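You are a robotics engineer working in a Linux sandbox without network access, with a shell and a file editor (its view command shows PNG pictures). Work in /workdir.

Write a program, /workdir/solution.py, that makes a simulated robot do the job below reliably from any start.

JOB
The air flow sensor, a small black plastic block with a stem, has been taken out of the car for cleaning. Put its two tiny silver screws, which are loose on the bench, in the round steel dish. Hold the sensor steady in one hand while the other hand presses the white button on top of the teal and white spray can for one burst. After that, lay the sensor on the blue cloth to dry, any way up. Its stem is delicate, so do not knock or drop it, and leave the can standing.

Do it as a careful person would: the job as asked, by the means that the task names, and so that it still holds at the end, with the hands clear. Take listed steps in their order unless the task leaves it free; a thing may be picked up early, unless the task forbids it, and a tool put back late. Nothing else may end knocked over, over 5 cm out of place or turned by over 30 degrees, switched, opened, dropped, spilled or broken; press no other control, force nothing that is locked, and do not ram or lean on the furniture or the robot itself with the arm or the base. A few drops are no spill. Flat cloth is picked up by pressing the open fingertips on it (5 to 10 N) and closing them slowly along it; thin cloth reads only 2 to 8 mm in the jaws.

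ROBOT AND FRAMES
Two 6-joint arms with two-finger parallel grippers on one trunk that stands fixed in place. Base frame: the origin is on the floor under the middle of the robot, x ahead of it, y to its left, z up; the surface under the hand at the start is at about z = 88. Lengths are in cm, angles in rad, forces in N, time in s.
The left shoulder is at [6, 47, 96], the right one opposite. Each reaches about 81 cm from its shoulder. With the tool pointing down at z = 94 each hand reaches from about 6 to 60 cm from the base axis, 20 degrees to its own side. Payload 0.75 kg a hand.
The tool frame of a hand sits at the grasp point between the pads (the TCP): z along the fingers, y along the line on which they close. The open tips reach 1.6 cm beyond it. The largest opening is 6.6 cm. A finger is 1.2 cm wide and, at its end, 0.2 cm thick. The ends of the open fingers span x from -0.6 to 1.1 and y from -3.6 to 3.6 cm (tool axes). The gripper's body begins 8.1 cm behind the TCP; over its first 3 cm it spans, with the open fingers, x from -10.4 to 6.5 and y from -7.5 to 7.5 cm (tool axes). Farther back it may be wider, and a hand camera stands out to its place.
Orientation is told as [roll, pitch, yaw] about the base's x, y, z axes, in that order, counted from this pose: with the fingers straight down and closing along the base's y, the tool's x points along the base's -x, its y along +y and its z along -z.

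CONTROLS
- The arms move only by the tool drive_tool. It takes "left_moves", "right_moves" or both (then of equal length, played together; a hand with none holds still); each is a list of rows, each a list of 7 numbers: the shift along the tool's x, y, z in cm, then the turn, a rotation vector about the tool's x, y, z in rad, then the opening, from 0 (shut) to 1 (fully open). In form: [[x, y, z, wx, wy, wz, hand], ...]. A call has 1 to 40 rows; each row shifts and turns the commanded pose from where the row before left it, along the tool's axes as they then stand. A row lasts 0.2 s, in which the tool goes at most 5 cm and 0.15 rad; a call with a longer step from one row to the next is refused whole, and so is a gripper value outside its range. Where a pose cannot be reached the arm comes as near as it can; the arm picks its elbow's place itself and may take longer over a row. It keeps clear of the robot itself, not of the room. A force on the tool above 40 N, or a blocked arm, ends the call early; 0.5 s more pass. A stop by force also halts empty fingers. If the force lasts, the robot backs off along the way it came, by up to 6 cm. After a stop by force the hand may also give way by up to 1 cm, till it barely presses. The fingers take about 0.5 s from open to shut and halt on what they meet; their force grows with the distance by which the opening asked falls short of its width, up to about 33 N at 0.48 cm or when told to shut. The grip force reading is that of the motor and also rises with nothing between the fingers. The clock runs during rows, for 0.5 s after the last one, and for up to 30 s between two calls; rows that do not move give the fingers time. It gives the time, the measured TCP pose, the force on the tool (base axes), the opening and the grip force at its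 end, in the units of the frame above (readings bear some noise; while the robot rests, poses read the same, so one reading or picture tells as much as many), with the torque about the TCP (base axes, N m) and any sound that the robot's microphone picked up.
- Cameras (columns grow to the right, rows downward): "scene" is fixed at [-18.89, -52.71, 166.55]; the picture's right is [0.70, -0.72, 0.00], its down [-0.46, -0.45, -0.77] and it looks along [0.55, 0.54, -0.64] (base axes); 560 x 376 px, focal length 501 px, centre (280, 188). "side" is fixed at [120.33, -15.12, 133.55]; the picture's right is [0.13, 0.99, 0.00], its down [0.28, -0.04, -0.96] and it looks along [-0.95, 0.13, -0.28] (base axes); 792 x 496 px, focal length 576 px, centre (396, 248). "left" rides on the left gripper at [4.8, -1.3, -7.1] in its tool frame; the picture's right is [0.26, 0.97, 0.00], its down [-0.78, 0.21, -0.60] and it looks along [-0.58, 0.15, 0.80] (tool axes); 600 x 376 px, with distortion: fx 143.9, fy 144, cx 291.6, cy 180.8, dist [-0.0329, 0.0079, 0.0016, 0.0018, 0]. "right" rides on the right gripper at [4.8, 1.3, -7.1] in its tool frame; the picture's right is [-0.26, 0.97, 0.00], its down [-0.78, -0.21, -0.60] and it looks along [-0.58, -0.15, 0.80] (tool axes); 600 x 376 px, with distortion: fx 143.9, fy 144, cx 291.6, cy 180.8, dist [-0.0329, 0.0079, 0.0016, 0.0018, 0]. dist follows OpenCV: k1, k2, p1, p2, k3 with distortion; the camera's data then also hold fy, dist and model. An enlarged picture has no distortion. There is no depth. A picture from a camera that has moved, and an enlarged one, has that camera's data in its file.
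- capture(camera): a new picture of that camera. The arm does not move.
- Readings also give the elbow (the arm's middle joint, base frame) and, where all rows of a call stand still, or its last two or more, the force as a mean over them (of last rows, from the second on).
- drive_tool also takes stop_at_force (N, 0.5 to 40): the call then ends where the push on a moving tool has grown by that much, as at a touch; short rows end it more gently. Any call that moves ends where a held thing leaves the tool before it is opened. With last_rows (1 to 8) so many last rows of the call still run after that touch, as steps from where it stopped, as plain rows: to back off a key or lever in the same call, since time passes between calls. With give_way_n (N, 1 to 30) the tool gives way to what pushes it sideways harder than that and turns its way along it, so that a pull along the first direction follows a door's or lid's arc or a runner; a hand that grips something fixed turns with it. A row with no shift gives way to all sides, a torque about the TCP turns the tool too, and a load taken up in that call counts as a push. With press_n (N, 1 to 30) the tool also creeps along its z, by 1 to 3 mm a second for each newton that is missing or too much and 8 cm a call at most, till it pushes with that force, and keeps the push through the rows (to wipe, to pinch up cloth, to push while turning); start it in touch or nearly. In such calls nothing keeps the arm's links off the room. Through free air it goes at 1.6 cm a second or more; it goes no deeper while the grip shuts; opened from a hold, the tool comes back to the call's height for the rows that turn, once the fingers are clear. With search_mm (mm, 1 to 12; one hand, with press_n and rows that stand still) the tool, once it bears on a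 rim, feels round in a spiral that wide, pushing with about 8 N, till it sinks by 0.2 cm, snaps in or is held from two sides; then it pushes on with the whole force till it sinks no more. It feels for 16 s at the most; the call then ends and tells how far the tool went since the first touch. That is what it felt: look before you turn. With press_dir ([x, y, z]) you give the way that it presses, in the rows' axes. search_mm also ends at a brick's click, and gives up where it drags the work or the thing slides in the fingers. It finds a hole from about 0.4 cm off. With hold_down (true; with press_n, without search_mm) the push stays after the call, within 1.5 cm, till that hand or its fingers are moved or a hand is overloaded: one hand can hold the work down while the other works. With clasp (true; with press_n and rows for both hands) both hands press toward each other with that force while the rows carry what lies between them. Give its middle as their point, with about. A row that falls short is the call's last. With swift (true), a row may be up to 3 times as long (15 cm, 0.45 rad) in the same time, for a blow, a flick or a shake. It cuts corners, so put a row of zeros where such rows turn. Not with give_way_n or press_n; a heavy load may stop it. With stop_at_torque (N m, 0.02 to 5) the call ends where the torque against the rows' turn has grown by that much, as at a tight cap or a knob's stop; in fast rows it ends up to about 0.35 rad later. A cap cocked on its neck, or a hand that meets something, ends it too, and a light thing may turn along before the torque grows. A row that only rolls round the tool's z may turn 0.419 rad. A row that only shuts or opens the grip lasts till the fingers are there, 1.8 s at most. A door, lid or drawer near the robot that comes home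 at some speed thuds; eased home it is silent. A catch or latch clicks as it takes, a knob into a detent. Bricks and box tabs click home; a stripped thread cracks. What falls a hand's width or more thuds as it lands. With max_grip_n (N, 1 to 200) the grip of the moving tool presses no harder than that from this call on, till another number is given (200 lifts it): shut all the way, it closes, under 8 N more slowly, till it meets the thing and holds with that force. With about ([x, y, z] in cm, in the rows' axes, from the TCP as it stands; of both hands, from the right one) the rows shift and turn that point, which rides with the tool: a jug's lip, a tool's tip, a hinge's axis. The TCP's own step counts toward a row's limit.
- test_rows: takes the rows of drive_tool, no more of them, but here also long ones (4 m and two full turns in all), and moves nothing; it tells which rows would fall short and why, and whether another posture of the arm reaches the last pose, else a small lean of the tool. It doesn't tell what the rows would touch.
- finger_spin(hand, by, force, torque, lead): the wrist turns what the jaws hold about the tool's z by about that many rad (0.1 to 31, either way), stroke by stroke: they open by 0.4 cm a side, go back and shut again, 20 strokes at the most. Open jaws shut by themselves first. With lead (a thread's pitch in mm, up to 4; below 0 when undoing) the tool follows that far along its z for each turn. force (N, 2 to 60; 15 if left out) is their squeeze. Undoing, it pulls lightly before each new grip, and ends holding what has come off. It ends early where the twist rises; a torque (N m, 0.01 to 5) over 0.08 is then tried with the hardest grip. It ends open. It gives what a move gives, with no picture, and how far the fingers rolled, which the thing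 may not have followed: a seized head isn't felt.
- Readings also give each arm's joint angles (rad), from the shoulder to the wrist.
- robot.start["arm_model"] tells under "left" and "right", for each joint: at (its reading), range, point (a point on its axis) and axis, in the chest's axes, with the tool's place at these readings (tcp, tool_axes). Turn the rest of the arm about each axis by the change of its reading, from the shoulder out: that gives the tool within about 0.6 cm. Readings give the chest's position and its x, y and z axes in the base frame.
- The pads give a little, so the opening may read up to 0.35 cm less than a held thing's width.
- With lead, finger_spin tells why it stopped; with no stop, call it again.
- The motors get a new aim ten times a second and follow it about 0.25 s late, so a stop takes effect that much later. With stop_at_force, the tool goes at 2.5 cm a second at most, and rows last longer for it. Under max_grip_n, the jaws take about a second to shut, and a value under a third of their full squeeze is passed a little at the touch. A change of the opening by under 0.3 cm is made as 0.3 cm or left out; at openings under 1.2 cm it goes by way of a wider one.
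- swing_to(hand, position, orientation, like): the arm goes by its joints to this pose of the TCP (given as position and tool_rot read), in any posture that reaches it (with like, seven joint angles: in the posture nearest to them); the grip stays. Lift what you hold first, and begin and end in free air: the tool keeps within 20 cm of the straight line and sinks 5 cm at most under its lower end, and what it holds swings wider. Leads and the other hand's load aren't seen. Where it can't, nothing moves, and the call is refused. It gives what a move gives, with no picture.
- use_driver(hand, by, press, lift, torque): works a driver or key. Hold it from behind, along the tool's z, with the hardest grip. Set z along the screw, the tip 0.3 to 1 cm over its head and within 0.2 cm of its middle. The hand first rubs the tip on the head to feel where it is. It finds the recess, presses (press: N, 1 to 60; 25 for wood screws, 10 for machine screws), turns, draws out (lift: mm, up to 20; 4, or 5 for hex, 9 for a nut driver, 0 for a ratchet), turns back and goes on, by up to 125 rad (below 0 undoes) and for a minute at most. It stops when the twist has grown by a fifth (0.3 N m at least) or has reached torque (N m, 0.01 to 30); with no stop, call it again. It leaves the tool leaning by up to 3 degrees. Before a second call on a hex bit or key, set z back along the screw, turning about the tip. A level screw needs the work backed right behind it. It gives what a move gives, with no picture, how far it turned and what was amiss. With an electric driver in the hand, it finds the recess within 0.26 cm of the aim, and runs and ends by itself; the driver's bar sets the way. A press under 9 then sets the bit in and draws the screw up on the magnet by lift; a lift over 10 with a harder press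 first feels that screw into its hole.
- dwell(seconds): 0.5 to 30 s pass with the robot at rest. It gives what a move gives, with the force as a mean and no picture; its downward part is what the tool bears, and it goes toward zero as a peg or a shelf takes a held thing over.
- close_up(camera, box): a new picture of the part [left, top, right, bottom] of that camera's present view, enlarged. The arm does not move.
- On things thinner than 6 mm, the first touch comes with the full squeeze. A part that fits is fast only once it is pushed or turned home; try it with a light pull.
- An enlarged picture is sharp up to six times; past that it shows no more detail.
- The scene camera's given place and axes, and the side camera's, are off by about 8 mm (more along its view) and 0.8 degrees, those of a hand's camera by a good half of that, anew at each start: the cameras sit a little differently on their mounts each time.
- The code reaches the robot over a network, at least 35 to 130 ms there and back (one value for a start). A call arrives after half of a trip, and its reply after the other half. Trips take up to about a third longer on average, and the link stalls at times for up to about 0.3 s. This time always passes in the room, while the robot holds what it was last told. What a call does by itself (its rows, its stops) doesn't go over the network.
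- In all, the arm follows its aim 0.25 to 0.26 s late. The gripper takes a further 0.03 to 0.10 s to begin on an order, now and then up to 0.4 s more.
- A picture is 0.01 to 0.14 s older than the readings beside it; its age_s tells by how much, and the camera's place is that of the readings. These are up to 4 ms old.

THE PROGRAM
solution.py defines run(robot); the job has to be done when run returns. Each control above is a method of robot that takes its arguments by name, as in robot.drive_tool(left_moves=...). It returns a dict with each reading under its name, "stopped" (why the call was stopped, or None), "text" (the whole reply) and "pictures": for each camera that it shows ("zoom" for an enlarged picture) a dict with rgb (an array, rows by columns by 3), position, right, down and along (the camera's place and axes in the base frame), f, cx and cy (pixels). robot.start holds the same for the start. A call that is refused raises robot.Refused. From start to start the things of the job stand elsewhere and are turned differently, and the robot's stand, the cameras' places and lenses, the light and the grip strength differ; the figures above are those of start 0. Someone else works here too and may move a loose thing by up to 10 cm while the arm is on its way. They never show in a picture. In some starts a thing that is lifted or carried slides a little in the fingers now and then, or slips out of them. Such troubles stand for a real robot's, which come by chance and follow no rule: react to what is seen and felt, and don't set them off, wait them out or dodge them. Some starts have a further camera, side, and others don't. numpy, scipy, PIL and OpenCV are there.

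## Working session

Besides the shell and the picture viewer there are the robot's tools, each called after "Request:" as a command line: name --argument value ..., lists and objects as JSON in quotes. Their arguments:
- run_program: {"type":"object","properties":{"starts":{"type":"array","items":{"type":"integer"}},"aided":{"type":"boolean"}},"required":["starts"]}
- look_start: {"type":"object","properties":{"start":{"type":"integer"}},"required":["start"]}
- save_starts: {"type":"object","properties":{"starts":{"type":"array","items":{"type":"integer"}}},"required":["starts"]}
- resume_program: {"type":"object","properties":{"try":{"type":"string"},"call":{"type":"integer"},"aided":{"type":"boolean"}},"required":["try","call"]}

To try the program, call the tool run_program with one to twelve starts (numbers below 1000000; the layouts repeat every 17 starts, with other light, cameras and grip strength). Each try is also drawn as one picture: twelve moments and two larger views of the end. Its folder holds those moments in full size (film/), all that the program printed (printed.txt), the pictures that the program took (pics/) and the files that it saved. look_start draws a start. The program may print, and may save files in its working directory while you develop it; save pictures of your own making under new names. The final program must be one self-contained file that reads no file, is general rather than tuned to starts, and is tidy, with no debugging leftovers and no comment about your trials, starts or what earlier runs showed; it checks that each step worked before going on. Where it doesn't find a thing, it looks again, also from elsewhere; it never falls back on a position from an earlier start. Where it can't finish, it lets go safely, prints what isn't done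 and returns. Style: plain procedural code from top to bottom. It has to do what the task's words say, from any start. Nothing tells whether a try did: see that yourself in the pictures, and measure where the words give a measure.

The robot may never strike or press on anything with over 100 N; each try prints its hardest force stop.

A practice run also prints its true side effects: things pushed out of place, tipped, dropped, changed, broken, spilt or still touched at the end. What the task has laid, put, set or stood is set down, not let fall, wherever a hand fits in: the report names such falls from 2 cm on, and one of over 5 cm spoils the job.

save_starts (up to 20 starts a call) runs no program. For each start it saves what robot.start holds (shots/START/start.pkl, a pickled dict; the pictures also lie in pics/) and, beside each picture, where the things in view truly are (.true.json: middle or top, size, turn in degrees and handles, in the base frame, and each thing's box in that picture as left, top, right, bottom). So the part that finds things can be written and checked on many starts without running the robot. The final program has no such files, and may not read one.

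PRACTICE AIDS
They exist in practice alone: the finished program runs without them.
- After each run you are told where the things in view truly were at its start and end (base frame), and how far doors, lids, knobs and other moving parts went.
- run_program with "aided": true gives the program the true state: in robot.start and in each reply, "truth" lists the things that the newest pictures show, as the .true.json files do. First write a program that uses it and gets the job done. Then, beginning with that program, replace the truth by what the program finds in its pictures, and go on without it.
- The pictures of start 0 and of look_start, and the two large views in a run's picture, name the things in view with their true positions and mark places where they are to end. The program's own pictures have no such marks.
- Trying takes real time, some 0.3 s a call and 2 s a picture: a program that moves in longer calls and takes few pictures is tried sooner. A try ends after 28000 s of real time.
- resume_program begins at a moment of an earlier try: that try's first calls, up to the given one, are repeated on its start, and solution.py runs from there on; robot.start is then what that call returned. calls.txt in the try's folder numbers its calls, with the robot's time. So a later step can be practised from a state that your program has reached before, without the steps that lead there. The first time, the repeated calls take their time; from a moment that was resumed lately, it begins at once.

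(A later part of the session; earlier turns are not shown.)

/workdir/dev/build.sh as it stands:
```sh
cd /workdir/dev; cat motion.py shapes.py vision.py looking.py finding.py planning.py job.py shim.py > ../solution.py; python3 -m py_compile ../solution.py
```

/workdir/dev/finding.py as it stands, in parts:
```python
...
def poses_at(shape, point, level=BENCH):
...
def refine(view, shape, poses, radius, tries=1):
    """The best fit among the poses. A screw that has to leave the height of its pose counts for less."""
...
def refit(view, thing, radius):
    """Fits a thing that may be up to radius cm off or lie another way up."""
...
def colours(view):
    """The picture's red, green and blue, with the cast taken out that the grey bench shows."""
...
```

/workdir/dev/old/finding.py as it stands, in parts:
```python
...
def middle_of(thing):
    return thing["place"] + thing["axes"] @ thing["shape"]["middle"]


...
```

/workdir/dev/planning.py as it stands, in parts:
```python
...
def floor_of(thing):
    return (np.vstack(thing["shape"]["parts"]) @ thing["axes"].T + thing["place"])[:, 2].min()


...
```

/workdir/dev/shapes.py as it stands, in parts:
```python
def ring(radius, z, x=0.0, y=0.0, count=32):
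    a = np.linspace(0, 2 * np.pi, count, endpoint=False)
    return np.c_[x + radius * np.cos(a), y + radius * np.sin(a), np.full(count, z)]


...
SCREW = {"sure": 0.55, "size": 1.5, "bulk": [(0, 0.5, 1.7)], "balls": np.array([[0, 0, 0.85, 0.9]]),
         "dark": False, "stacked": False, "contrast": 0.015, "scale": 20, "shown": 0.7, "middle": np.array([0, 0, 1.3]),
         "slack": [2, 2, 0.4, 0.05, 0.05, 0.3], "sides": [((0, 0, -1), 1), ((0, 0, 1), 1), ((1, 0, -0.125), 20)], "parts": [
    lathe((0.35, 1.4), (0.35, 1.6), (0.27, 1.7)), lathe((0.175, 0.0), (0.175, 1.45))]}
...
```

```bash
cd /workdir/dev && cat finding.py planning.py
```

```text
def resting(shape, down):
    """The turn and the lift that rest a shape on the side that faces down."""
    down = np.array(down) / np.linalg.norm(down)
    axes = turn_y(-np.arccos(-down[2])).T @ turn_z(-np.arctan2(down[1], down[0]))
    return axes, -(np.vstack(shape["parts"]) @ axes.T)[:, 2].min()


def poses_at(shape, point, level=BENCH):
    poses = []
    for down, turns in shape["sides"]:
        side, lift = resting(shape, down)
        for yaw in np.arange(turns) * 2 * np.pi / turns:
            axes = turn_z(yaw) @ side
            poses.append((np.r_[(point - axes @ shape["middle"])[:2], level + lift], axes))
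    return poses


def at_depths(view, shape, place, axes):
    """The pose, and the same nearer to the camera and farther from it where that changes the thing's looks."""
    sight = place + axes @ shape["middle"] - view["place"]
    steps = 0 if shape is SCREW or np.linalg.norm(sight) > 50 else 5
    return [(place + 0.04 * step * sight, axes) for step in sorted(range(-steps, steps + 1), key=abs)]


def refine(view, shape, poses, radius, tries=1):
    """The best fit among the poses. A screw that has to leave the height of its pose counts for less."""
    if len(poses) == 1:
        poses, tries = at_depths(view, shape, *poses[0]), 2
    results = []
    for _, start, axes in match(view, shape, poses, radius)[:tries]:
        if shape is not SCREW:
            start = match(view, shape, at_depths(view, shape, start, axes), min(radius, 1.5))[0][1]
        score, place, axes = fit(view, shape, start, axes, shape["slack"], 3 / shape["scale"])
        score -= 0.04 * (place[2] - start[2]) ** 2 * (shape is SCREW)
        results.append({"shape": shape, "score": score, "place": place, "axes": axes})
    return max(results, key=score_of)


def refit(view, thing, radius):
    """Fits a thing that may be up to radius cm off or lie another way up."""
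    shape = thing["shape"]
    found = refine(view, shape, [(thing["place"], thing["axes"])], radius)
    if found["score"] < 0.75 or shape is SCREW:
        found = max(found, refine(view, shape, poses_at(shape, middle_of(thing), floor_of(thing)), radius, 8), key=score_of)
    return found


def colours(view):
    """The picture's red, green and blue, with the cast taken out that the grey bench shows."""
    rgb = cv2.GaussianBlur(view["rgb"].astype(np.float32), (0, 0), 1.0) + 1
    uv = pixels(view, bench_points(2))
    u, v = uv[sample(view["free"], uv) > 0.9].astype(int).T
    cast = np.median(rgb[v, u], 0) if len(u) > 300 else np.ones(3)
    return np.moveaxis(rgb * np.clip(cast.mean() / cast, 0.8, 1.25), 2, 0)


def blobs(view, mask, height, smallest, largest):
    """The places of the mask's patches that are within reach and of a length, in cm, between the two given."""
    _, _, boxes, centres = cv2.connectedComponentsWithStats(mask.astype(np.uint8) & view["free"])
    places = on_level(view, centres[1:], BENCH + height)
    return [place for place, box in zip(places, boxes[1:])
            if in_reach(place) and smallest < box[2:4].max() / pixels_per_cm(view, place) < largest]


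def cans_in(view):
    r, g, b = colours(view)
    teal = cv2.morphologyEx(((g > 1.6 * r) & (b > 0.8 * g) & (b < 1.3 * g)).astype(np.uint8), cv2.MORPH_CLOSE, np.ones((5, 5)))
    found = [refine(view, CAN, poses_at(CAN, place), 6.0) for place in blobs(view, teal, 11.5, 3, 24)]
    return [refine(view, CAN, poses_at(CAN, can["place"]), 2.0) for can in found]


def dishes_in(view):
    points = bench_points(7)
    points = points[sample(view["free"], pixels(view, points + DISH_RIM * UP)) > 0.9]
    if len(points) == 0:
        return []
    rough = match(view, DISH, [(point, np.eye(3)) for point in points], 5.0)[:5]
    return [refine(view, DISH, [pose[1:]], 2.0) for pose in rough if in_reach(pose[1])]


def is_blue(view):
    r, g, b = colours(view)
    return ((b > 1.4 * r) & (b > 1.1 * g) & (g > 1.12 * r) & (b > 100)).astype(np.uint8)


def cloths_in(view):
    grid = np.stack([*np.meshgrid(np.arange(15, 85, 0.5), np.arange(-65, 65, 0.5)), np.full((260, 140), BENCH)], -1)
    plan = (sample(is_blue(view) & view["free"], pixels(view, grid)) > 0.5).astype(np.uint8)
    plan = cv2.morphologyEx(plan, cv2.MORPH_OPEN, np.ones((5, 5)))
    found = []
    for contour in cv2.findContours(plan, cv2.RETR_EXTERNAL, cv2.CHAIN_APPROX_SIMPLE)[0]:
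        corners = cv2.convexHull(grid[contour[:, 0, 1], contour[:, 0, 0], :2].astype(np.float32))
        centre, sides, _ = cv2.minAreaRect(corners)
        if max(sides) < 27:
            found.append({"score": cv2.contourArea(corners) / 400, "place": np.r_[centre, BENCH], "corners": corners})
    return found


def sensors_in(view):
    light = view["rgb"].max(2)
    size = np.clip(int(9 * pixels_per_cm(view, on_level(view, view["size"] / 2, BENCH))), 15, 300)
    ground = cv2.morphologyEx(cv2.medianBlur(light, 5), cv2.MORPH_CLOSE, np.ones((size, size)))
    dark = cv2.morphologyEx((light < 0.6 * ground).astype(np.uint8), cv2.MORPH_OPEN, np.ones((3, 3)))
    return [refine(view, SENSOR, poses_at(SENSOR, place), 3.5, 8) for place in blobs(view, dark, 3.0, 3.5, 12)]


def specks(view, scale):
    """How far each pixel stands out, darker or lighter, from every straight line of 3 cm through it."""
    grey, half = log_grey(view, 0.07 * scale), int(1.5 * scale)
    closed, opened = [], []
    for way in ring(half, 0, count=32)[:16, :2].round().astype(int):
        line = cv2.line(np.zeros((2 * half + 1,) * 2, np.uint8), half - way, half + way, 1)
        line |= line[::-1, ::-1]
        closed.append(cv2.morphologyEx(grey, cv2.MORPH_CLOSE, line))
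        opened.append(cv2.morphologyEx(grey, cv2.MORPH_OPEN, line))
    return np.maximum(np.min(closed, 0) - grey, grey - np.max(opened, 0)) * view["free"]


def screws_in(view):
    """Grey specks on plain ground, scored by a screw's outline. Seen from straight above, they count for less."""
    scale = pixels_per_cm(view, on_level(view, view["size"] / 2, BENCH))
    view = shrunk(view, 16 / scale)
    scale = np.clip(scale, 8, 16)
    rgb = cv2.blur(view["rgb"], (5, 5)).astype(np.float32)
    grey = (rgb.max(2) < 1.3 * rgb.min(2) + 5) | (is_blue(view) > 0)
    busy = cv2.blur(np.abs(log_grey(view, 0.07 * scale) - log_grey(view, 0.25 * scale)), (5, 5)) > 0.03
    plain = grey & ~busy & (rgb.mean(2) > 60)
    marked = cv2.dilate((cv2.blur(specks(view, scale), (3, 3)) > 0.11).astype(np.uint8), np.ones((int(0.5 * scale),) * 2))
    found = []
    for place in blobs(view, marked, 1.0, 0.9, 4.0):
        around = pixels(view, place + lathe((1.5, 0), (2.0, 0)) @ view["axes"].T)
        around = around[sample(view["free"], around) > 0.9]
        if len(around) < 36 or in_dish(place) or not sample(grey, pixels(view, place[None]))[0] > 0.5:
            continue
        if sample(plain, around).mean() > 0.35 and sample(marked, around).mean() < 0.12:
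            screw, sight = refine(view, SCREW, poses_at(SCREW, place), 1.3, 3), view["place"] - place
            screw["score"] *= np.clip(np.hypot(*sight[:2]) / sight[2] / 0.7, 0.6, 1) * (0.6 + 0.4 * sample(plain, around).mean())
            found.append(screw)
    return found


def apart(a, b):
    return np.linalg.norm((a - b)[:2])


def in_dish(place):
    return "dish" in things and apart(place, things["dish"]["place"]) < DISH_RADIUS


def score_of(thing):
    return thing["score"]


def slants(hand, point, tilts):
    """Tool axes that lean toward the point, each with its angle off the line from the shoulder and its tilt."""
    for off in np.arange(-10, 11) * np.pi / 12:
        for tilt in tilts:
            yield pointing(heading_to(hand, point) + off, tilt), abs(off), tilt


def plan_lookout(hands, point, heights):
    """A hand and the joints from which it looks at the point from well clear of everything."""
    options = []
    for hand, height in [(hand, height) for hand in hands for height in heights]:
        for axes, off, tilt in slants(hand, point, (0.1, 0.3, 0.45, 0.6, 0.75, 0.9)):
            if off < 1.1:
                place = point - height / np.cos(tilt) * axes[:, 2]
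                rating = roominess(hand, place, axes, 0 * UP, FULL_OPENING, least=3.0) - 2 * abs(tilt - 0.45) - off - 0.4 * height
                options.append((rating - 5 * bool(arms[hand]["held"]), hand, joints_for(hand, place, axes)))
    return best_of(options, "look")


def screw_grip(screw, axes):
    """The place of the TCP that puts the pads on the screw's upper end, or on its head if it lies."""
    upright = screw["axes"][2, 2]
    end = screw["place"] + screw["axes"] @ [0, 0, 0.3 if upright < -0.7 else 1.5]
    return end - axes @ ([PAD, 0, 1.0] if abs(upright) > 0.7 else [0.4, 0, 1.35])


def plan_screw_pick(hands):
    screw, options = things["screw"], []
    for hand in hands:
        for axes, off, tilt in slants(hand, screw["place"], (0, 0.2, 0.35, 0.5, 0.65, 0.8, 0.95)):
            lengthwise = abs(axes[:, 1] @ screw["axes"][:, 2])
            rating = roominess(hand, screw_grip(screw, axes), axes, -7 * axes[:, 2], SCREW_OPENING, "screw")
            options.append((rating - 2 * abs(tilt - 0.35) - 6 * lengthwise ** 2 - 0.1 * off, hand, axes))
    return best_of(options, "take the screw")


def way_out(axes):
    return 3 * UP - 5 * axes[:, 2]


def plan_release(hand, taken):
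    """A spot on the dish's floor, away from those taken, and the tool's pose that sets the held screw on it."""
    options, held = [], arms[hand]["held"]
    ends = np.array([[0.8, 0, TIP], [-0.3, 0, TIP]])
    if held:
        ends = np.vstack([ends, np.vstack(SCREW["parts"]) @ held["axes"].T + held["place"]])
    for offset in np.vstack([ring(3.0, 0, count=8), [0, 0, 0]]):
        spot = things["dish"]["place"] * [1, 1, 0] + offset + (BENCH + DISH_FLOOR) * UP
        crowding = sum(np.linalg.norm(offset - other) < 2.8 for other in taken)
        for axes, off, tilt in slants(hand, spot, np.arange(0.2, 1.0, 0.1)):
            if off < 0.1:
                lowest = ends @ axes.T
                for fall in (0.3, 0.8, 1.3):
                    place = spot - lowest[lowest[:, 2].argmin()] + fall * UP
                    rating = roominess(hand, place, axes, way_out(axes), 1.8, "bench")
                    options.append((rating - abs(tilt - 0.35) - 3 * crowding - 2.5 * fall, offset, place, axes))
    return best_of(options, "reach into the dish")


def sensor_grips():
    """Tool poses, in the sensor's frame, that pinch its block and leave the stem and the ears free."""
    skin = [np.linspace(part, np.roll(part, step, 0), 8).reshape(-1, 3) for part in SENSOR["parts"] for step in (1, len(part) // 2)]
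    skin, grips = np.vstack(skin), []
    for centre, across, width, worth in SENSOR_PINCHES:
        y = np.array(across) / np.linalg.norm(across)
        first = np.cross(y, [0.1, 0.2, 1] if abs(y[2]) < 0.9 else [1, 0, 0])
        for angle, shy in [(angle, shy) for angle in np.arange(36) * np.pi / 18 for shy in (0, 0.35, 0.7)]:
            z = turn_by(angle * y) @ first / np.linalg.norm(first)
            axes = np.c_[np.cross(y, z), y, z]
            place = centre - axes @ [PAD, 0, 0.9 + shy]
            aside, gap, deep = ((skin - place) @ axes - [PAD, 0, TIP]).T
            swept = gap[(np.abs(aside) < 0.7 - 0.08 * deep) & (deep < 0.15)]
            padded = gap[(np.abs(aside) < 0.4) & (deep < -0.35) & (deep > -2)]
            if len(padded) and np.ptp(padded) > width - 0.3 and np.abs(swept).max() < width / 2 + 0.32:
                grips += [(worth - 4 * shy, place, axes @ turn_z(turn), width) for turn in (0, np.pi)]
    return grips


def plan_lay(hand, held, cloth):
    """The tool's pose that rests the held sensor on one of its sides near the middle of the cloth."""
    options, points = [], np.vstack(SENSOR["parts"])
    tips = np.vstack(fingers(held["width"] + 1.2)["parts"])
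    for down, _ in SENSOR["sides"][1:]:
        side, lift = resting(SENSOR, down)
        tool = side @ held["axes"].T
        free = ((tips - held["place"]) @ tool.T)[:, 2].min() + lift
        if tool[2, 2] > -0.4 or free < 0.15:
            continue
        for yaw in np.arange(18) * np.pi / 9:
            axes, lying = turn_z(yaw) @ tool, points @ (turn_z(yaw) @ side).T
            for near in (0, 2.5):
                spot = cloth["place"] - turn_z(heading_to(hand, cloth["place"])) @ [near, 0, 0]
                origin = spot - (lying.min(0) + lying.max(0)) / 2 * [1, 1, 0] + (lift + 0.2) * UP
                place = origin - axes @ held["place"]
                rating = roominess(hand, place, axes, 8 * UP, held["width"] + 1.2, "sensor", 1.2)
                options.append((rating + min(free, 1) - 0.2 * near, spot, place, axes))
    return best_of(options, "lay the sensor down")


def plan_sensor_pick(hands):
    """The hand and the grip, in the sensor's frame, with which it can be both taken and laid down."""
    sensor, options = things["sensor"], []
    for worth, inner_place, inner_axes, width in sensor_grips():
        place, axes = sensor["place"] + sensor["axes"] @ inner_place, sensor["axes"] @ inner_axes
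        opening, tilt = min(width + 2.6, FULL_OPENING), np.arccos(-axes[2, 2])
        free = (np.vstack(fingers(opening)["parts"]) @ axes.T + place)[:, 2].min() - floor_of(sensor)
        if tilt < 1.15 and free > 0.15:
            held = {"shape": SENSOR, "place": -inner_place @ inner_axes, "axes": inner_axes.T, "width": width}
            options += [(roominess(hand, place, axes, -8 * axes[:, 2], opening, "sensor", 1.0)
                         + worth + 2 * min(free, 1) - 3 * abs(tilt - 0.6), hand, held) for hand in hands]
    for rating, hand, held in sorted(options, key=lambda option: -option[0]):
        if rating > -np.inf and works(plan_lay, hand, held, things["cloth"]):
            return hand, held
    raise Setback("no room to take the sensor")


def floor_of(thing):
    return (np.vstack(thing["shape"]["parts"]) @ thing["axes"].T + thing["place"])[:, 2].min()


def works(step, *arguments):
    try:
        step(*arguments)
    except Setback:
        return False
    return True


def button_pose(axes):
    """The place of the TCP that puts the lowest corner of the shut fingers on the middle of the button."""
    can = things["can"]
    return can["place"] + can["axes"] @ [0, 0, BUTTON_TOP] - axes @ [0.75, 0, TIP]


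def plan_press(hand):
    options = []
    for axes, off, tilt in slants(hand, things["can"]["place"], np.arange(0.5, 1.35, 0.07)):
        if off < 0.1:
            place = button_pose(axes)
            rating = roominess(hand, place, axes, way_out(axes), FULL_OPENING, "can")
            options.append((rating + 3 * min(joints_for(hand, place, axes)[2], 1.3) - 2 * tilt - off, axes))
    return best_of(options, "press the button")[0]


def plan_presenting(hand, nozzle):
    """The joints that hold the sensor's stem in the way of the spray, with the hand out of it."""
    held, options = arms[hand]["held"], []
    stem = held["place"] + held["axes"] @ [0, 0, 1.8]
    for distance, roll in [(distance, roll) for distance in (12, 14, 16) for roll in np.arange(-2, 3) * 1.2]:
        spot = things["can"]["place"] + NOZZLE_HEIGHT * UP + distance * nozzle
        for axes, off, tilt in slants(hand, spot, (0.4, 0.7, 1.0, 1.3)):
            axes = axes @ turn_z(roll)
            place = spot - axes @ stem
            lengthwise, shielding = abs((axes @ held["axes"])[:, 2] @ nozzle), max(0, axes[:, 2] @ nozzle)
            rating = roominess(hand, place, axes, 0 * UP, held["width"], least=1.5) - 0.6 * distance
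            options.append((rating - 2 * lengthwise - 3 * shielding - abs(tilt - 0.7), joints_for(hand, place, axes)))
    return best_of(options, "hold the sensor before the can")[0]
```

```bash
cd /workdir/dev && cat job.py shim.py vw.py t19.py
```

```text
def look_from_above(robot, hands, point, heights):
    hand = min(hands, key=lambda hand: apart(point, shoulder(hand)) + 25 * bool(arms[hand]["held"]))
    if not arms[other_hand(hand)]["held"]:
        park(robot, other_hand(hand))
    travel(robot, hand, plan_lookout([hand], point, heights)[1])
    return hand


def stations(robot, near):
    """Brings one camera after another to bear, with the points that it is to show: fixed cameras first, then the hands."""
    for hand in HANDS:
        if not arms[hand]["held"]:
            park(robot, hand)
    points = bench_points(4)
    yield from [(camera, points) for camera in cameras if camera not in HANDS]
    for spot in sorted(LOOKOUTS, key=lambda spot: apart(spot, near)):
        try:
            hand = look_from_above(robot, HANDS, spot, (26,))
        except Setback:
            continue
        yield hand, points[np.linalg.norm(points - spot, axis=1) < 22]


def look_closely(robot, camera, thing, radius):
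    found = refit(look(robot, camera, middle_of(thing), thing["shape"]["size"] + radius), thing, radius)
    LOG('fit', camera, found)
    return found


def track(robot, camera, name, radius):
    found = look_closely(robot, camera, things[name], radius)
    if found["score"] < found["shape"]["sure"]:
        raise Setback(f"the {name} is not where it was seen")
    things[name] = found


def find(robot, name):
    detect = {"can": cans_in, "dish": dishes_in, "cloth": cloths_in, "sensor": sensors_in}[name]
    near, best = things.get(name, {"place": LOOKOUTS[0]})["place"], {"score": 0}
    for count, (camera, _) in enumerate(stations(robot, near)):
        view = enlarge(robot, camera, cameras[camera]["size"] * [0.5, 0.25], 0.7 if camera in HANDS else 1)
        for thing in sorted(detect(view), key=score_of, reverse=True)[:3]:
            if "shape" in thing and thing["score"] > 0.35:
                thing = look_closely(robot, camera, thing, 1.5)
            best = max(best, thing, key=score_of)
        if best["score"] > 0.7 - 0.03 * min(count, 6):
            things[name] = best
            LOG('found '+name, camera, best)
            return
    raise Setback(f"the {name} was not found")


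def mind_can(robot, hand):
    """Places the can afresh if the hand works next to it."""
    if apart(things["can"]["place"], arms[hand]["place"]) < 16:
        can = {**things["can"], "shape": {**CAN, "middle": 7 * UP, "size": 9.0}}
        found = look_closely(robot, hand, can, 3.0)
        if found["score"] > CAN["sure"]:
            things["can"] = {**found, "shape": CAN}


def close_in(robot, hand, name, pose, width, within):
    """Goes along the tool's axis to the pose, which is worked out from a new picture at every stop."""
    arm = arms[hand]
    for _ in range(8):
        track(robot, hand, name, 1.5)
        place, axes = pose()
        off = (place - arm["place"]) @ axes
        if (np.abs(off) < within).all():
            return
        if off[2] > 2:
            mind_can(robot, hand)
        goal = joints_for(hand, place, axes)
        if np.linalg.norm(turn_between(arm["axes"], axes)) > 0.35 or joint_room(goal) < -0.1 or clearance(hand, goal, width, name) < 0.2:
            raise Setback(f"the way to the {name} has to be planned anew")
        back = 3.5 if off[2] > 5 or np.hypot(*off[:2]) > 1.2 else 0.0
        reach(robot, hand, place - back * axes[:, 2], axes, 1.2 if back else 0.7, 0.3 if back else 0.15)
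    raise Setback(f"the hand did not settle at the {name}")


def touch_down(robot, hand, depth):
    for lag, _ in sink(robot, hand, depth, 0.25):
        if lag > 0.35:
            return True
    return False


def take(robot, hand, name, narrowest, widest, **options):
    """Shuts the fingers slowly on the thing and lifts it a little."""
    arm, thing = arms[hand], things[name]
    set_fingers(robot, hand, 0, 7, **options)
    if not narrowest < arm["width"] < widest:
        raise Setback(f"the fingers did not get the {name}")
    arm["held"] = {"shape": thing["shape"], "width": arm["width"], "axes": arm["axes"].T @ thing["axes"],
                   "place": (thing["place"] - arm["place"]) @ arm["axes"]}
    del things[name]
    shift(robot, hand, 2 * UP, 0.7)
    shift(robot, hand, way_out(arm["axes"]))
    check_grip(hand)


def check_grip(hand):
    arm = arms[hand]
    if not arm["held"] or arm["width"] < 0.4 * arm["held"]["width"]:
        arm["held"] = None
        raise Setback(f"the {hand} hand has lost its load")


def back_off(robot):
    """Takes both hands up and away from whatever they were at; empty ones open."""
    for hand, arm in arms.items():
        works(check_grip, hand)
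        if not arm["held"] and arm["opening"] < 0.2:
            works(set_fingers, robot, hand, min(max(arm["width"] + 1.5, 2.0), FULL_OPENING), 5)
        if clearance(hand, arm["q"], arm["width"]) < 3:
            works(shift, robot, hand, way_out(arm["axes"]))
        if not arm["held"] and arm["opening"] < 0.99:
            works(set_fingers, robot, hand, FULL_OPENING)


def holder():
    return next((hand for hand in HANDS if arms[hand]["held"]), None)


def screw_guesses(robot, near):
    """Likely screws: the good ones as each camera's pictures come in, then the doubtful ones."""
    doubtful = []
    for camera, points in stations(robot, near):
        found = [screw for view in tiles(robot, camera, points, 14) for screw in screws_in(view)]
        doubtful += [screw for screw in found if screw["score"] > 0.4]
        yield from sorted((screw for screw in found if screw["score"] > 0.62), key=score_of, reverse=True)
    yield from sorted(doubtful, key=score_of, reverse=True)[:25]


def confirm_screw(robot, hands, guess):
    things.pop("other screw", None)
    things["screw"] = guess
    hands = [hand for hand in hands if works(plan_screw_pick, [hand])] or hands
    hand = look_from_above(robot, hands, guess["place"], (11, 17, 26))
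    mind_can(robot, hand)
    found = sorted(screws_in(look(robot, hand, guess["place"], 7.5)), key=score_of, reverse=True)[:3]
    found = [look_closely(robot, hand, screw, 0.7) for screw in found]
    found = sorted((screw for screw in found if screw["score"] > SCREW["sure"]), key=score_of, reverse=True)
    if not found:
        raise Setback("that was no screw")
    things.update(zip(("screw", "other screw"), found))
    return hand


def find_screw(robot, near):
    """Goes from guess to guess until a hand that also reaches the dish has a screw in close view."""
    hands, passed = [hand for hand in HANDS if works(plan_release, hand, [])], []
    if not hands:
        raise Setback("the dish is out of reach")
    for guess in screw_guesses(robot, near):
        if all(apart(guess["place"], place) > 3 for place in passed):
            LOG('guess', '', guess)
            try:
                return confirm_screw(robot, hands, guess)
            except Setback:
                passed.append(things.pop("screw")["place"])
    raise Setback("no screw was found")


def pick_screw(robot, hand):
    _, axes = plan_screw_pick([hand])
    upright = things["screw"]["axes"][2, 2]
    travel(robot, hand, joints_for(hand, screw_grip(things["screw"], axes) - 7 * axes[:, 2], axes))
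    set_fingers(robot, hand, SCREW_OPENING)
    close_in(robot, hand, "screw", lambda: (screw_grip(things["screw"], axes), axes), SCREW_OPENING, [0.25, 0.15, 0.3])
    if abs(things["screw"]["axes"][2, 2]) < 0.7:
        touch_down(robot, hand, 1.6)
    take(robot, hand, "screw", 0.1, 1.0, max_grip_n=200)


def release_screw(robot, hand, taken):
    look_from_above(robot, [hand], things["dish"]["place"] + 2 * UP, (11, 17))
    if not works(track, robot, hand, "dish", 5.0):
        find(robot, "dish")
        raise Setback("the dish had to be looked for")
    _, place, axes = plan_release(hand, taken)
    travel(robot, hand, joints_for(hand, place + way_out(axes), axes))
    track(robot, hand, "dish", 2.0)
    offset, place, axes = plan_release(hand, taken)
    reach(robot, hand, place + 0.4 * way_out(axes), axes, 1.2, 0.3)
    track(robot, hand, "dish", 1.0)
    check_grip(hand)
    reach(robot, hand, place, axes, 0.7, 0.3)
    set_fingers(robot, hand, 1.8, 4)
    arms[hand]["held"] = None
    shift(robot, hand, way_out(axes), 1.0)
    set_fingers(robot, hand, FULL_OPENING)
    TAG[0] = 'indish'; look(robot, hand, things["dish"]["place"] + offset + 2 * UP, 5); look(robot, hand, things["dish"]["place"] + 2 * UP, 7); TAG[0] = ''
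    taken.append(offset)


def stow_screw(robot, taken):
    if not holder():
        pick_screw(robot, find_screw(robot, things.pop("screw", {"place": LOOKOUTS[0]})["place"]))
    release_screw(robot, holder(), taken)


def see_held_sensor(robot, hand):
    """Notes how the sensor now sits in the fingers."""
    check_grip(hand)
    arm, held = arms[hand], arms[hand]["held"]
    shape = {**SENSOR, "slack": [0.4, 0.4, 0.4, 0.25, 0.25, 0.25], "shown": 0.4, "middle": -held["place"] @ held["axes"]}
    place, axes = arm["place"] + arm["axes"] @ held["place"], arm["axes"] @ held["axes"]
    view = look(robot, hand, place + axes @ SENSOR["middle"], 5.5)
    turned = [turn_by(angle * arm["axes"][:, 1]) for angle in (0, -0.15, 0.15, -0.3, 0.3, -0.5, 0.5, -0.7, 0.7)]
    found = refine(view, shape, [(arm["place"] + turn @ (place - arm["place"]), turn @ axes) for turn in turned], 0.5, 4)
    LOG('held', hand, dict(found, shape=SENSOR))
    if found["score"] > 0.5:
        held.update(place=(found["place"] - arm["place"]) @ arm["axes"], axes=arm["axes"].T @ found["axes"])


def pick_sensor(robot):
    things.pop("other screw", None)
    find(robot, "sensor")
    hands = [hand for hand in HANDS if works(plan_sensor_pick, [hand])] or HANDS
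    hand = look_from_above(robot, hands, middle_of(things["sensor"]), (13, 22))
    mind_can(robot, hand)
    track(robot, hand, "sensor", 4.5)
    _, grip = plan_sensor_pick([hand])
    opening = min(grip["width"] + 2.6, FULL_OPENING)

    def pose():
        axes = things["sensor"]["axes"] @ grip["axes"].T
        return things["sensor"]["place"] - axes @ grip["place"], axes

    place, axes = pose()
    travel(robot, hand, joints_for(hand, place - 8 * axes[:, 2], axes))
    set_fingers(robot, hand, opening)
    close_in(robot, hand, "sensor", pose, opening, [0.25, 0.25, 0.25])
    take(robot, hand, "sensor", grip["width"] - 0.7, grip["width"] + 0.7, max_grip_n=25)
    see_held_sensor(robot, hand)


def nozzle_way(robot, hand):
    """The way that the red nozzle faces. If the hand does not see it, it faces away."""
    can = things["can"]
    centre, ways = can["place"] + can["axes"] @ (NOZZLE_HEIGHT * UP), ring(1, 0, count=72)
    view = look(robot, hand, centre, 2.5)
    toward = (view["place"] - centre) * [1, 1, 0] / apart(view["place"], centre)
    ways = ways[ways @ toward > 0.25]
    r, g, b = colours(view)
    redness = np.max([sample(r / g, pixels(view, centre + 0.74 * ways + z * UP)) for z in (-0.15, 0, 0.15)], 0) - 1.35
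    way = np.maximum(redness, 0) @ ways if redness.max() > 0 else -toward
    print('nozzle', way / np.linalg.norm(way), redness.max())
    return way / np.linalg.norm(way)


def spray(robot):
    if not holder():
        pick_sensor(robot)
    holding, hand = holder(), other_hand(holder())
    arm = arms[hand]
    axes = plan_press(hand)
    travel(robot, hand, joints_for(hand, button_pose(axes) + way_out(axes) * 1.6, axes))
    if not works(track, robot, hand, "can", 5.0):
        find(robot, "can")
        raise Setback("the can had to be looked for")
    axes = plan_press(hand)
    reach(robot, hand, button_pose(axes) + way_out(axes), axes, 1.5, 0.3)
    track(robot, hand, "can", 1.5)
    nozzle = nozzle_way(robot, hand)
    reach(robot, hand, button_pose(axes) + 1.5 * UP - 1.5 * axes[:, 2], axes, 1.0, 0.3)
    travel(robot, holding, plan_presenting(holding, nozzle))
    track(robot, hand, "can", 1.5)
    set_fingers(robot, hand, 0)
    reach(robot, hand, button_pose(axes) + 0.9 * UP, axes, 0.7, 0.15)
    TAG[0]='shut'; look_closely(robot, hand, things["can"], 1.0); TAG[0]=''
    check_grip(holding)
    start, clicked = arm["place"], False
    for lag, click in sink(robot, hand, 9.0, 0.5):
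        print('press', arm["place"] - start, round(lag, 2), click)
        if clicked or apart(arm["place"], start) > 0.8 or start[2] - arm["place"][2] > 2.4:
            break
        clicked = click
    for c in cameras:
        if c not in HANDS: TAG[0]='burst'; look(robot, c, things["can"]["place"] + 18 * UP + 6 * nozzle, 16); TAG[0]=''; break
    shift(robot, hand, way_out(axes), 1.5)
    if not clicked:
        raise Setback("the button did not click")


def on_cloth(robot, hand, spot, radius):
    """Whether the hand sees blue all round the spot."""
    view = look(robot, hand, spot, radius + 1)
    around = pixels(view, spot * [1, 1, 0] + ring(radius, BENCH, count=60))
    around = around[(sample(view["free"], around) > 0.9) & (sample(view["rgb"].max(2), around) > 90)]
    print('blue', len(around), sample(is_blue(view), around).mean())
    return len(around) > 15 and sample(is_blue(view), around).mean() > 0.8


def lay_sensor(robot):
    if not holder():
        pick_sensor(robot)
    hand = holder()
    arm = arms[hand]
    park(robot, other_hand(hand))
    find(robot, "cloth")
    for height in (8, 3):
        see_held_sensor(robot, hand)
        spot, place, axes = plan_lay(hand, arm["held"], things["cloth"])
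        travel(robot, hand, joints_for(hand, place + height * UP, axes))
        mind_can(robot, hand)
        if not on_cloth(robot, hand, spot, 4.5):
            raise Setback("the cloth is not under the sensor")
    check_grip(hand)
    reach(robot, hand, place + 1.2 * UP, axes, 0.7, 0.3)
    print('touch', touch_down(robot, hand, 3.0), arm["place"] - place)
    held = arm["held"]
    things["sensor"] = {"shape": SENSOR, "place": arm["place"] + arm["axes"] @ held["place"], "axes": arm["axes"] @ held["axes"]}
    set_fingers(robot, hand, min(held["width"] + 1.4, FULL_OPENING), 8)
    arm["held"] = None
    shift(robot, hand, UP - 8 * arm["axes"][:, 2], 1.0)
    set_fingers(robot, hand, FULL_OPENING)
    track(robot, hand, "sensor", 2.0)
    if not on_cloth(robot, hand, things["sensor"]["place"] + things["sensor"]["axes"] @ [0, 0, 3], 4.0):
        raise Setback("the sensor does not lie on the cloth")


def persist(robot, tries, step, *arguments):
    for _ in range(tries):
        try:
            return step(robot, *arguments)
        except Setback as setback:
            print(f"Setback: {setback}.")
            back_off(robot)
    raise Setback(f"it failed {tries} times")


def run(robot):
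    things.clear()
    wake_arms(robot)
    wake_cameras(robot)
    for hand in HANDS:
        TAG[0] = 'mount'; print('mount', hand, measure_mount(robot, hand), arms[hand]["mount"]); TAG[0] = ''
    for name in ("can", "dish", "cloth"):
        find(robot, name)
    taken = []
    for _ in range(2):
        persist(robot, 5, stow_screw, taken)
    persist(robot, 5, spray)
    persist(robot, 5, lay_sensor)
    back_off(robot)
    for hand in HANDS:
        park(robot, hand)

import pickle as _pickle, time as _time, traceback as _tb
class _Spy:
    def __init__(s,r): s.r=r; s.start=r.start; s.Refused=r.Refused; s.log=[]; s.n=0; s.fits=[]; s.t=0; s.truth=r.start.get('truth',[])
    def __getattr__(s,k):
        f=getattr(s.r,k)
        def g(**a):
            r=f(**a); s.n+=1; s.t=r.get('time_s',s.t)
            if 'truth' in r: s.truth=r['truth']
            e={x:y for x,y in r.items() if x!='pictures'}; e['call']=(k,a); e['n']=s.n; e['tag']=TAG[0]
            e['stack']=[x.name for x in _tb.extract_stack() if x.filename==_tb.extract_stack()[-1].filename][2:-1]
            e['pictures']={c:dict(p) for c,p in r.get('pictures',{}).items()}
            e['arms']={h:{k:(_slim(v) if k=='held' else v) for k,v in d.items()} for h,d in arms.items()}; e['things']={n:_slim(t) for n,t in things.items()}
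            hd=[l for l in r.get('text','').split('\n') if 'heard' in l]
            if hd or r.get('stopped'): print(f'  [{s.n}] t={s.t}',hd,r.get('stopped'),'>'.join(e['stack']))
            s.log.append(e); return r
        return g
TAG=['']; _spy=[None]
def _kind(sh): return next((n for n in ('SENSOR','SCREW','CAN','DISH') if globals()[n]['parts'] is sh['parts']),None)
def _slim(t): return t and {k:(_kind(v) if k=='shape' else v) for k,v in t.items()}
def LOG(what,cam,t):
    s=_spy[0]; t=_slim(t); s.fits.append((s.n,what,cam,t))
    nm={'SENSOR':'air flow sensor','SCREW':'cross-head screw','CAN':'sensor cleaner can','DISH':'steel parts dish',None:'shop cloth'}[t.get('shape')]
    c=t['place']+(t['axes']@{'SENSOR':[0,.26,3.05],'SCREW':[0,0,.85]}.get(t['shape'],[0,0,0]) if 'axes' in t else 0)
    tr=[np.array(x['centre']) for x in s.truth if x['name']==nm]; err=min((c-x for x in tr),key=lambda d:np.hypot(*d[:2]),default=None)
    print(f"[{s.n}] {what} {cam} {t.get('shape','')} {t['score']:.2f} at {t['place']}",'up',t['axes'][2] if 'axes' in t else '','err',None if err is None else err[:2])
_run=run
_out=open('dbg.txt','w')
import builtins as _b
def print(*a): _b.print(*a,file=_out,flush=True)
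def run(robot):
    np.set_printoptions(precision=2,suppress=True,linewidth=200)
    spy=_spy[0]=_Spy(robot); t0=_time.process_time()
    try: _run(spy)
    except Exception as e: print(_tb.format_exc()); _b.print('EXC',repr(e))
    finally:
        print('END calls',spy.n,'time',spy.t,'cpu',round(_time.process_time()-t0))
        _pickle.dump({'start':robot.start,'log':spy.log,'fits':spy.fits},open('log.pkl','wb'))
# python3 vw.py run cols width n1 n2 ... : pictures with their fits
for f in 'motion shapes vision looking finding planning dv'.split(): exec(open('/workdir/dev/'+f+'.py').read())
def views(run):
    L,V,T=views_of(run); return L,{v['n']:v for v in V}
def fat(t): return dict(t,shape=globals()[t['shape']]) if t.get('shape') else t
def pic(L,V,n,run=''):
    v=V[n]; im=np.ascontiguousarray(v['rgb'][:,:,::-1]); txt=f"{run} {n} {v['cam']}"
    for m,what,cam,t in L['fits']:
        if m==n and t.get('shape') and what in('fit','held'): draw(v,fat(t)['shape'],t['place'],t['axes'],im,sp=6); txt+=f" {t['shape']} {t['score']:.2f}"
    return label(im,txt)
if __name__=='__main__':
    ims=[]
    for a in sys.argv[3:]:
        if '_' in a: run=a; L,V=views(run); continue
        if a.isdigit(): ns=[int(a)]
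        elif '-' in a: lo,hi=map(int,a.split('-')); ns=[n for n in V if lo<=n<=hi]
        else: ns=[e['n'] for e in L['log'] if e['n'] in V and (e['tag']==a or a in e['stack'])]
        ims+=[pic(L,V,n,run[9:]) for n in ns]
    mont(ims,'/workdir/dev/m.png',int(sys.argv[1]),int(sys.argv[2]))
exec(open('vw.py').read().split("if __name__")[0])
L,V=views('010_start8'); ims=[]
for n in (41,47,53,59):
    v=V[n]; t0=time.time(); f=refit(v,fat(v['things']['dish']),5); print(f['score'],f['place'],f['axes'][2],time.time()-t0); ims.append(draw(v,DISH,f['place'],f['axes'],sp=6))
mont(ims,'m.png',2,700)
```

```bash
cd /workdir/dev && python3 t19.py && cat dv.py mont.py && cat ../runs/010_start8/dbg.txt | head -60
```

```text
0.723624004801198 [66.69 12.57 88.46] [ 0.01 -0.03  1.  ] 0.14243817329406738
0.4561567657178313 [68.05 11.67 88.04] [-0.01 -0.01  1.  ] 0.1432948112487793
0.7264849804466773 [66.64 12.55 88.51] [ 0.01 -0.03  1.  ] 0.14715218544006348
0.7445855598695007 [66.61 12.6  88.52] [ 0.01 -0.03  1.  ] 0.14525794982910156
import os,pickle,glob,json,sys,time
D=os.path.dirname(os.path.abspath(__file__)) if '__file__' in dir() else '.'
from mont import mont
def draw(view,shape,place,axes,im=None,col=(0,0,255),sp=4):
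    im=np.ascontiguousarray(view['rgb'][:,:,::-1]) if im is None else im
    for u in pixels(view,outline(view,shape,place,axes,sp)[0]):
        if abs(u).max()<3000: cv2.circle(im,tuple((u*16).astype(int)),12,col,-1,cv2.LINE_AA,4)
    return im
def label(im,t,y=18,col=(0,255,255)):
    cv2.putText(im,str(t),(4,y),0,0.55,(0,0,0),3); cv2.putText(im,str(t),(4,y),0,0.55,col,1); return im
def logof(run): return pickle.load(open(f'/workdir/runs/{run}/log.pkl','rb'))
np.set_printoptions(precision=2,suppress=True,linewidth=200)
def views_of(run,tags=None):
    L=logof(run)
    class R: start=L['start']
    wake_arms(R); wake_cameras(R); T={}
    for e in [L['start']]+L['log']:
        for t in e.get('truth',[]): T.setdefault(t['name'],{})[tuple(t['centre'])]=t
    out=[]
    for e in L['log']:
        if 'zoom' in e['pictures'] and (tags is None or e['tag'] in tags):
            v=as_view(e['pictures']['zoom']); h=e['call'][1]['camera']; arms.update(e['arms'])
            if h in HANDS: v['place']=v['place']+arms[h]['axes']@arms[h]['mount']; hide_fingers(v,h)
            v.update(cam=h,n=e['n'],tag=e['tag'],arms=e['arms'],things=e['things'],truth=e.get('truth',[])); out.append(v)
    return L,out,{k:list(v.values()) for k,v in T.items()}
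SURVEY=sorted(os.path.basename(p) for p in glob.glob('/workdir/runs/009_*'))
import sys,cv2,numpy as np
def mont(files,out,cols=3,w=560,h=None,label=True):
    ims=[]
    for f in files:
        im=cv2.imread(f) if isinstance(f,str) else f
        hh=h or int(w*376/600)
        s=min(w/im.shape[1],hh/im.shape[0]); im=cv2.resize(im,None,fx=s,fy=s,interpolation=cv2.INTER_AREA if s<1 else cv2.INTER_CUBIC)
        c=np.zeros((hh,w,3),np.uint8); c[:min(hh,im.shape[0]),:min(w,im.shape[1])]=im[:hh,:w]
        if label and isinstance(f,str): cv2.putText(c,f.split('/')[-1][:-4],(3,14),0,0.5,(0,255,255),1)
        ims.append(c)
    while len(ims)%cols: ims.append(ims[0]*0)
    cv2.imwrite(out,np.vstack([np.hstack(ims[i:i+cols]) for i in range(0,len(ims),cols)]))
if __name__=='__main__':
    mont(sys.argv[4:],sys.argv[1],int(sys.argv[2]),int(sys.argv[3]))cat: ../runs/010_start8/dbg.txt: No such file or directory
```

View /workdir/dev/m.png

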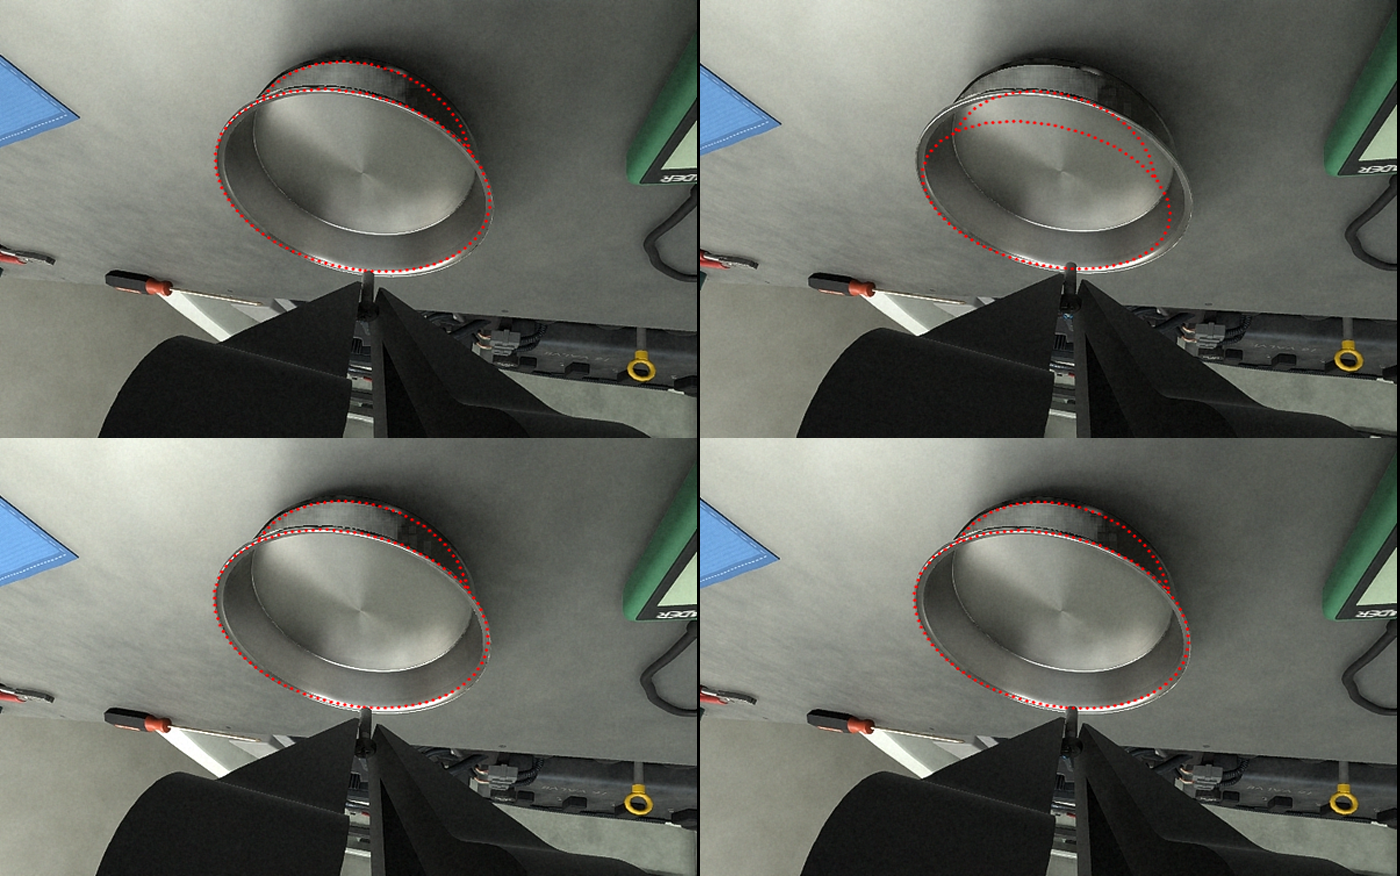

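```bash
cd /workdir/dev && ls ../runs/010_start8 ../runs/010_start8/* | head -40; python3 - <<'E'
s=open('finding.py').read()
old=s[s.index('def refit('):s.index('def colours(')]
new='''def refit(view, thing, radius):
    """Fits a thing that may be up to radius cm off or lie another way up."""
    shape = thing["shape"]
    found = refine(view, shape, [(thing["place"], thing["axes"])], radius)
    if found["score"] > 0.75 and shape is not SCREW:
        return found
    poses = poses_at(shape, middle_of(thing), floor_of(thing))
    if len(poses) == 1:
        poses = [(thing["place"] + offset, np.eye(3)) for offset in ring(0.7 * radius, 0, count=8)]
        radius *= 0.6
    return max(found, refine(view, shape, poses, radius, 8), key=score_of)


'''
open('finding.py','w').write(s.replace(old,new))
E
python3 t19.py
```

```text
../runs/010_start8/calls.txt
../runs/010_start8/film.png
../runs/010_start8/log.pkl
../runs/010_start8/printed.txt
../runs/010_start8/solution.py

../runs/010_start8:
calls.txt
film
film.png
log.pkl
pics
printed.txt
solution.py

../runs/010_start8/film:
00_0s.png
01_5s.png
02_11s.png
03_11s.png
04_18s.png
05_24s.png
06_29s.png
07_37s.png
08_42s.png
09_42s.png
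10_47s.png
11_49s.png

../runs/010_start8/pics:
000_left.json
000_left.png
000_right.json
000_right.png
000_scene.json
000_scene.png
000_side.json
000_side.png
001_zoom.json
001_zoom.png
0.7310705049487366 [66.71 12.55 88.44] [ 0.01 -0.03  1.  ] 0.3004772663116455
0.7446098203006868 [66.7  12.51 88.49] [ 0.01 -0.04  1.  ] 0.3076300621032715
0.7340437887249446 [66.61 12.57 88.52] [ 0.   -0.03  1.  ] 0.3164634704589844
0.7465807335253579 [66.62 12.59 88.52] [ 0.01 -0.03  1.  ] 0.32577085494995117
```

```bash
cd /workdir/dev && sh build.sh && echo ok
```

```text
ok
```

Request:
run_program --starts '[8]' --aided true

```text
start 8: the program ran to its end; ended at 501 s after 369 calls; force stops 0; side effects: none; picture: runs/011_start8/film.png
truly, at the start (base frame, cm): cross-head screw middle [50.0, -4.0, 88.9], turned -78.0 degrees; steel parts dish middle [66.7, 12.9, 90.1], turned -140.0 degrees; cross-head screw middle [37.2, 13.6, 88.9], turned -173.0 degrees; air flow sensor middle [54.7, -38.1, 91.0], turned 18.0 degrees; spray button middle [37.0, -13.0, 107.3], slid to -0.0 (shut 0.0, open 0.3); shop cloth middle [53.0, -16.0, 88.1], its own corners [[42.1, -7.2, 88.1], [44.3, -26.9, 88.1], [64.0, -24.9, 88.3], [61.9, -5.0, 88.1]], 100% lying open; sensor cleaner can middle [37.0, -13.0, 97.1], turned -90.0 degrees; data key middle [58.1, 30.0, 90.7], slid to -0.0 (shut 0.0, open 0.2); read key middle [61.1, 31.7, 90.7], slid to -0.0 (shut 0.0, open 0.2); cross-head screwdriver middle [60.8, -56.8, 89.3], turned -82.0 degrees; erase key middle [61.1, 28.3, 90.7], slid to -0.0 (shut 0.0, open 0.2); fault code reader middle [62.3, 30.0, 89.1], turned -90.0 degrees
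truly, at the end (base frame, cm): cross-head screw middle [69.0, 13.4, 89.7], turned -109.0 degrees; steel parts dish middle [66.7, 12.9, 90.1], turned -140.0 degrees; cross-head screw middle [72.2, 12.7, 89.7], turned 174.0 degrees; air flow sensor middle [55.7, -16.1, 89.6], turned -165.0 degrees; spray button middle [37.0, -13.0, 107.3], slid to -0.0 (shut 0.0, open 0.3); shop cloth middle [53.0, -16.0, 88.1], its own corners [[42.1, -7.2, 88.1], [44.2, -26.9, 88.1], [64.0, -24.9, 88.3], [61.9, -5.0, 88.1]], 100% lying open; sensor cleaner can middle [37.0, -13.0, 97.1], turned -90.0 degrees; data key middle [58.1, 30.0, 90.7], slid to -0.0 (shut 0.0, open 0.2); read key middle [61.1, 31.7, 90.7], slid to -0.0 (shut 0.0, open 0.2); cross-head screwdriver middle [60.8, -56.8, 89.3], turned -82.0 degrees; erase key middle [61.1, 28.3, 90.7], slid to -0.0 (shut 0.0, open 0.2)
truly, parts that move: spray button slides from 0 (shut) to 3 (open) mm: -0 at the start, -0 to 2.5 on the way, -0 at the end; data key slides from 0 (shut) to 2 (open) mm: -0 at the start, -0 to -0 on the way, -0 at the end; read key slides from 0 (shut) to 2 (open) mm: -0 at the start, -0 to -0 on the way, -0 at the end; erase key slides from 0 (shut) to 2 (open) mm: -0 at the start, -0 to -0 on the way, -0 at the end
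```

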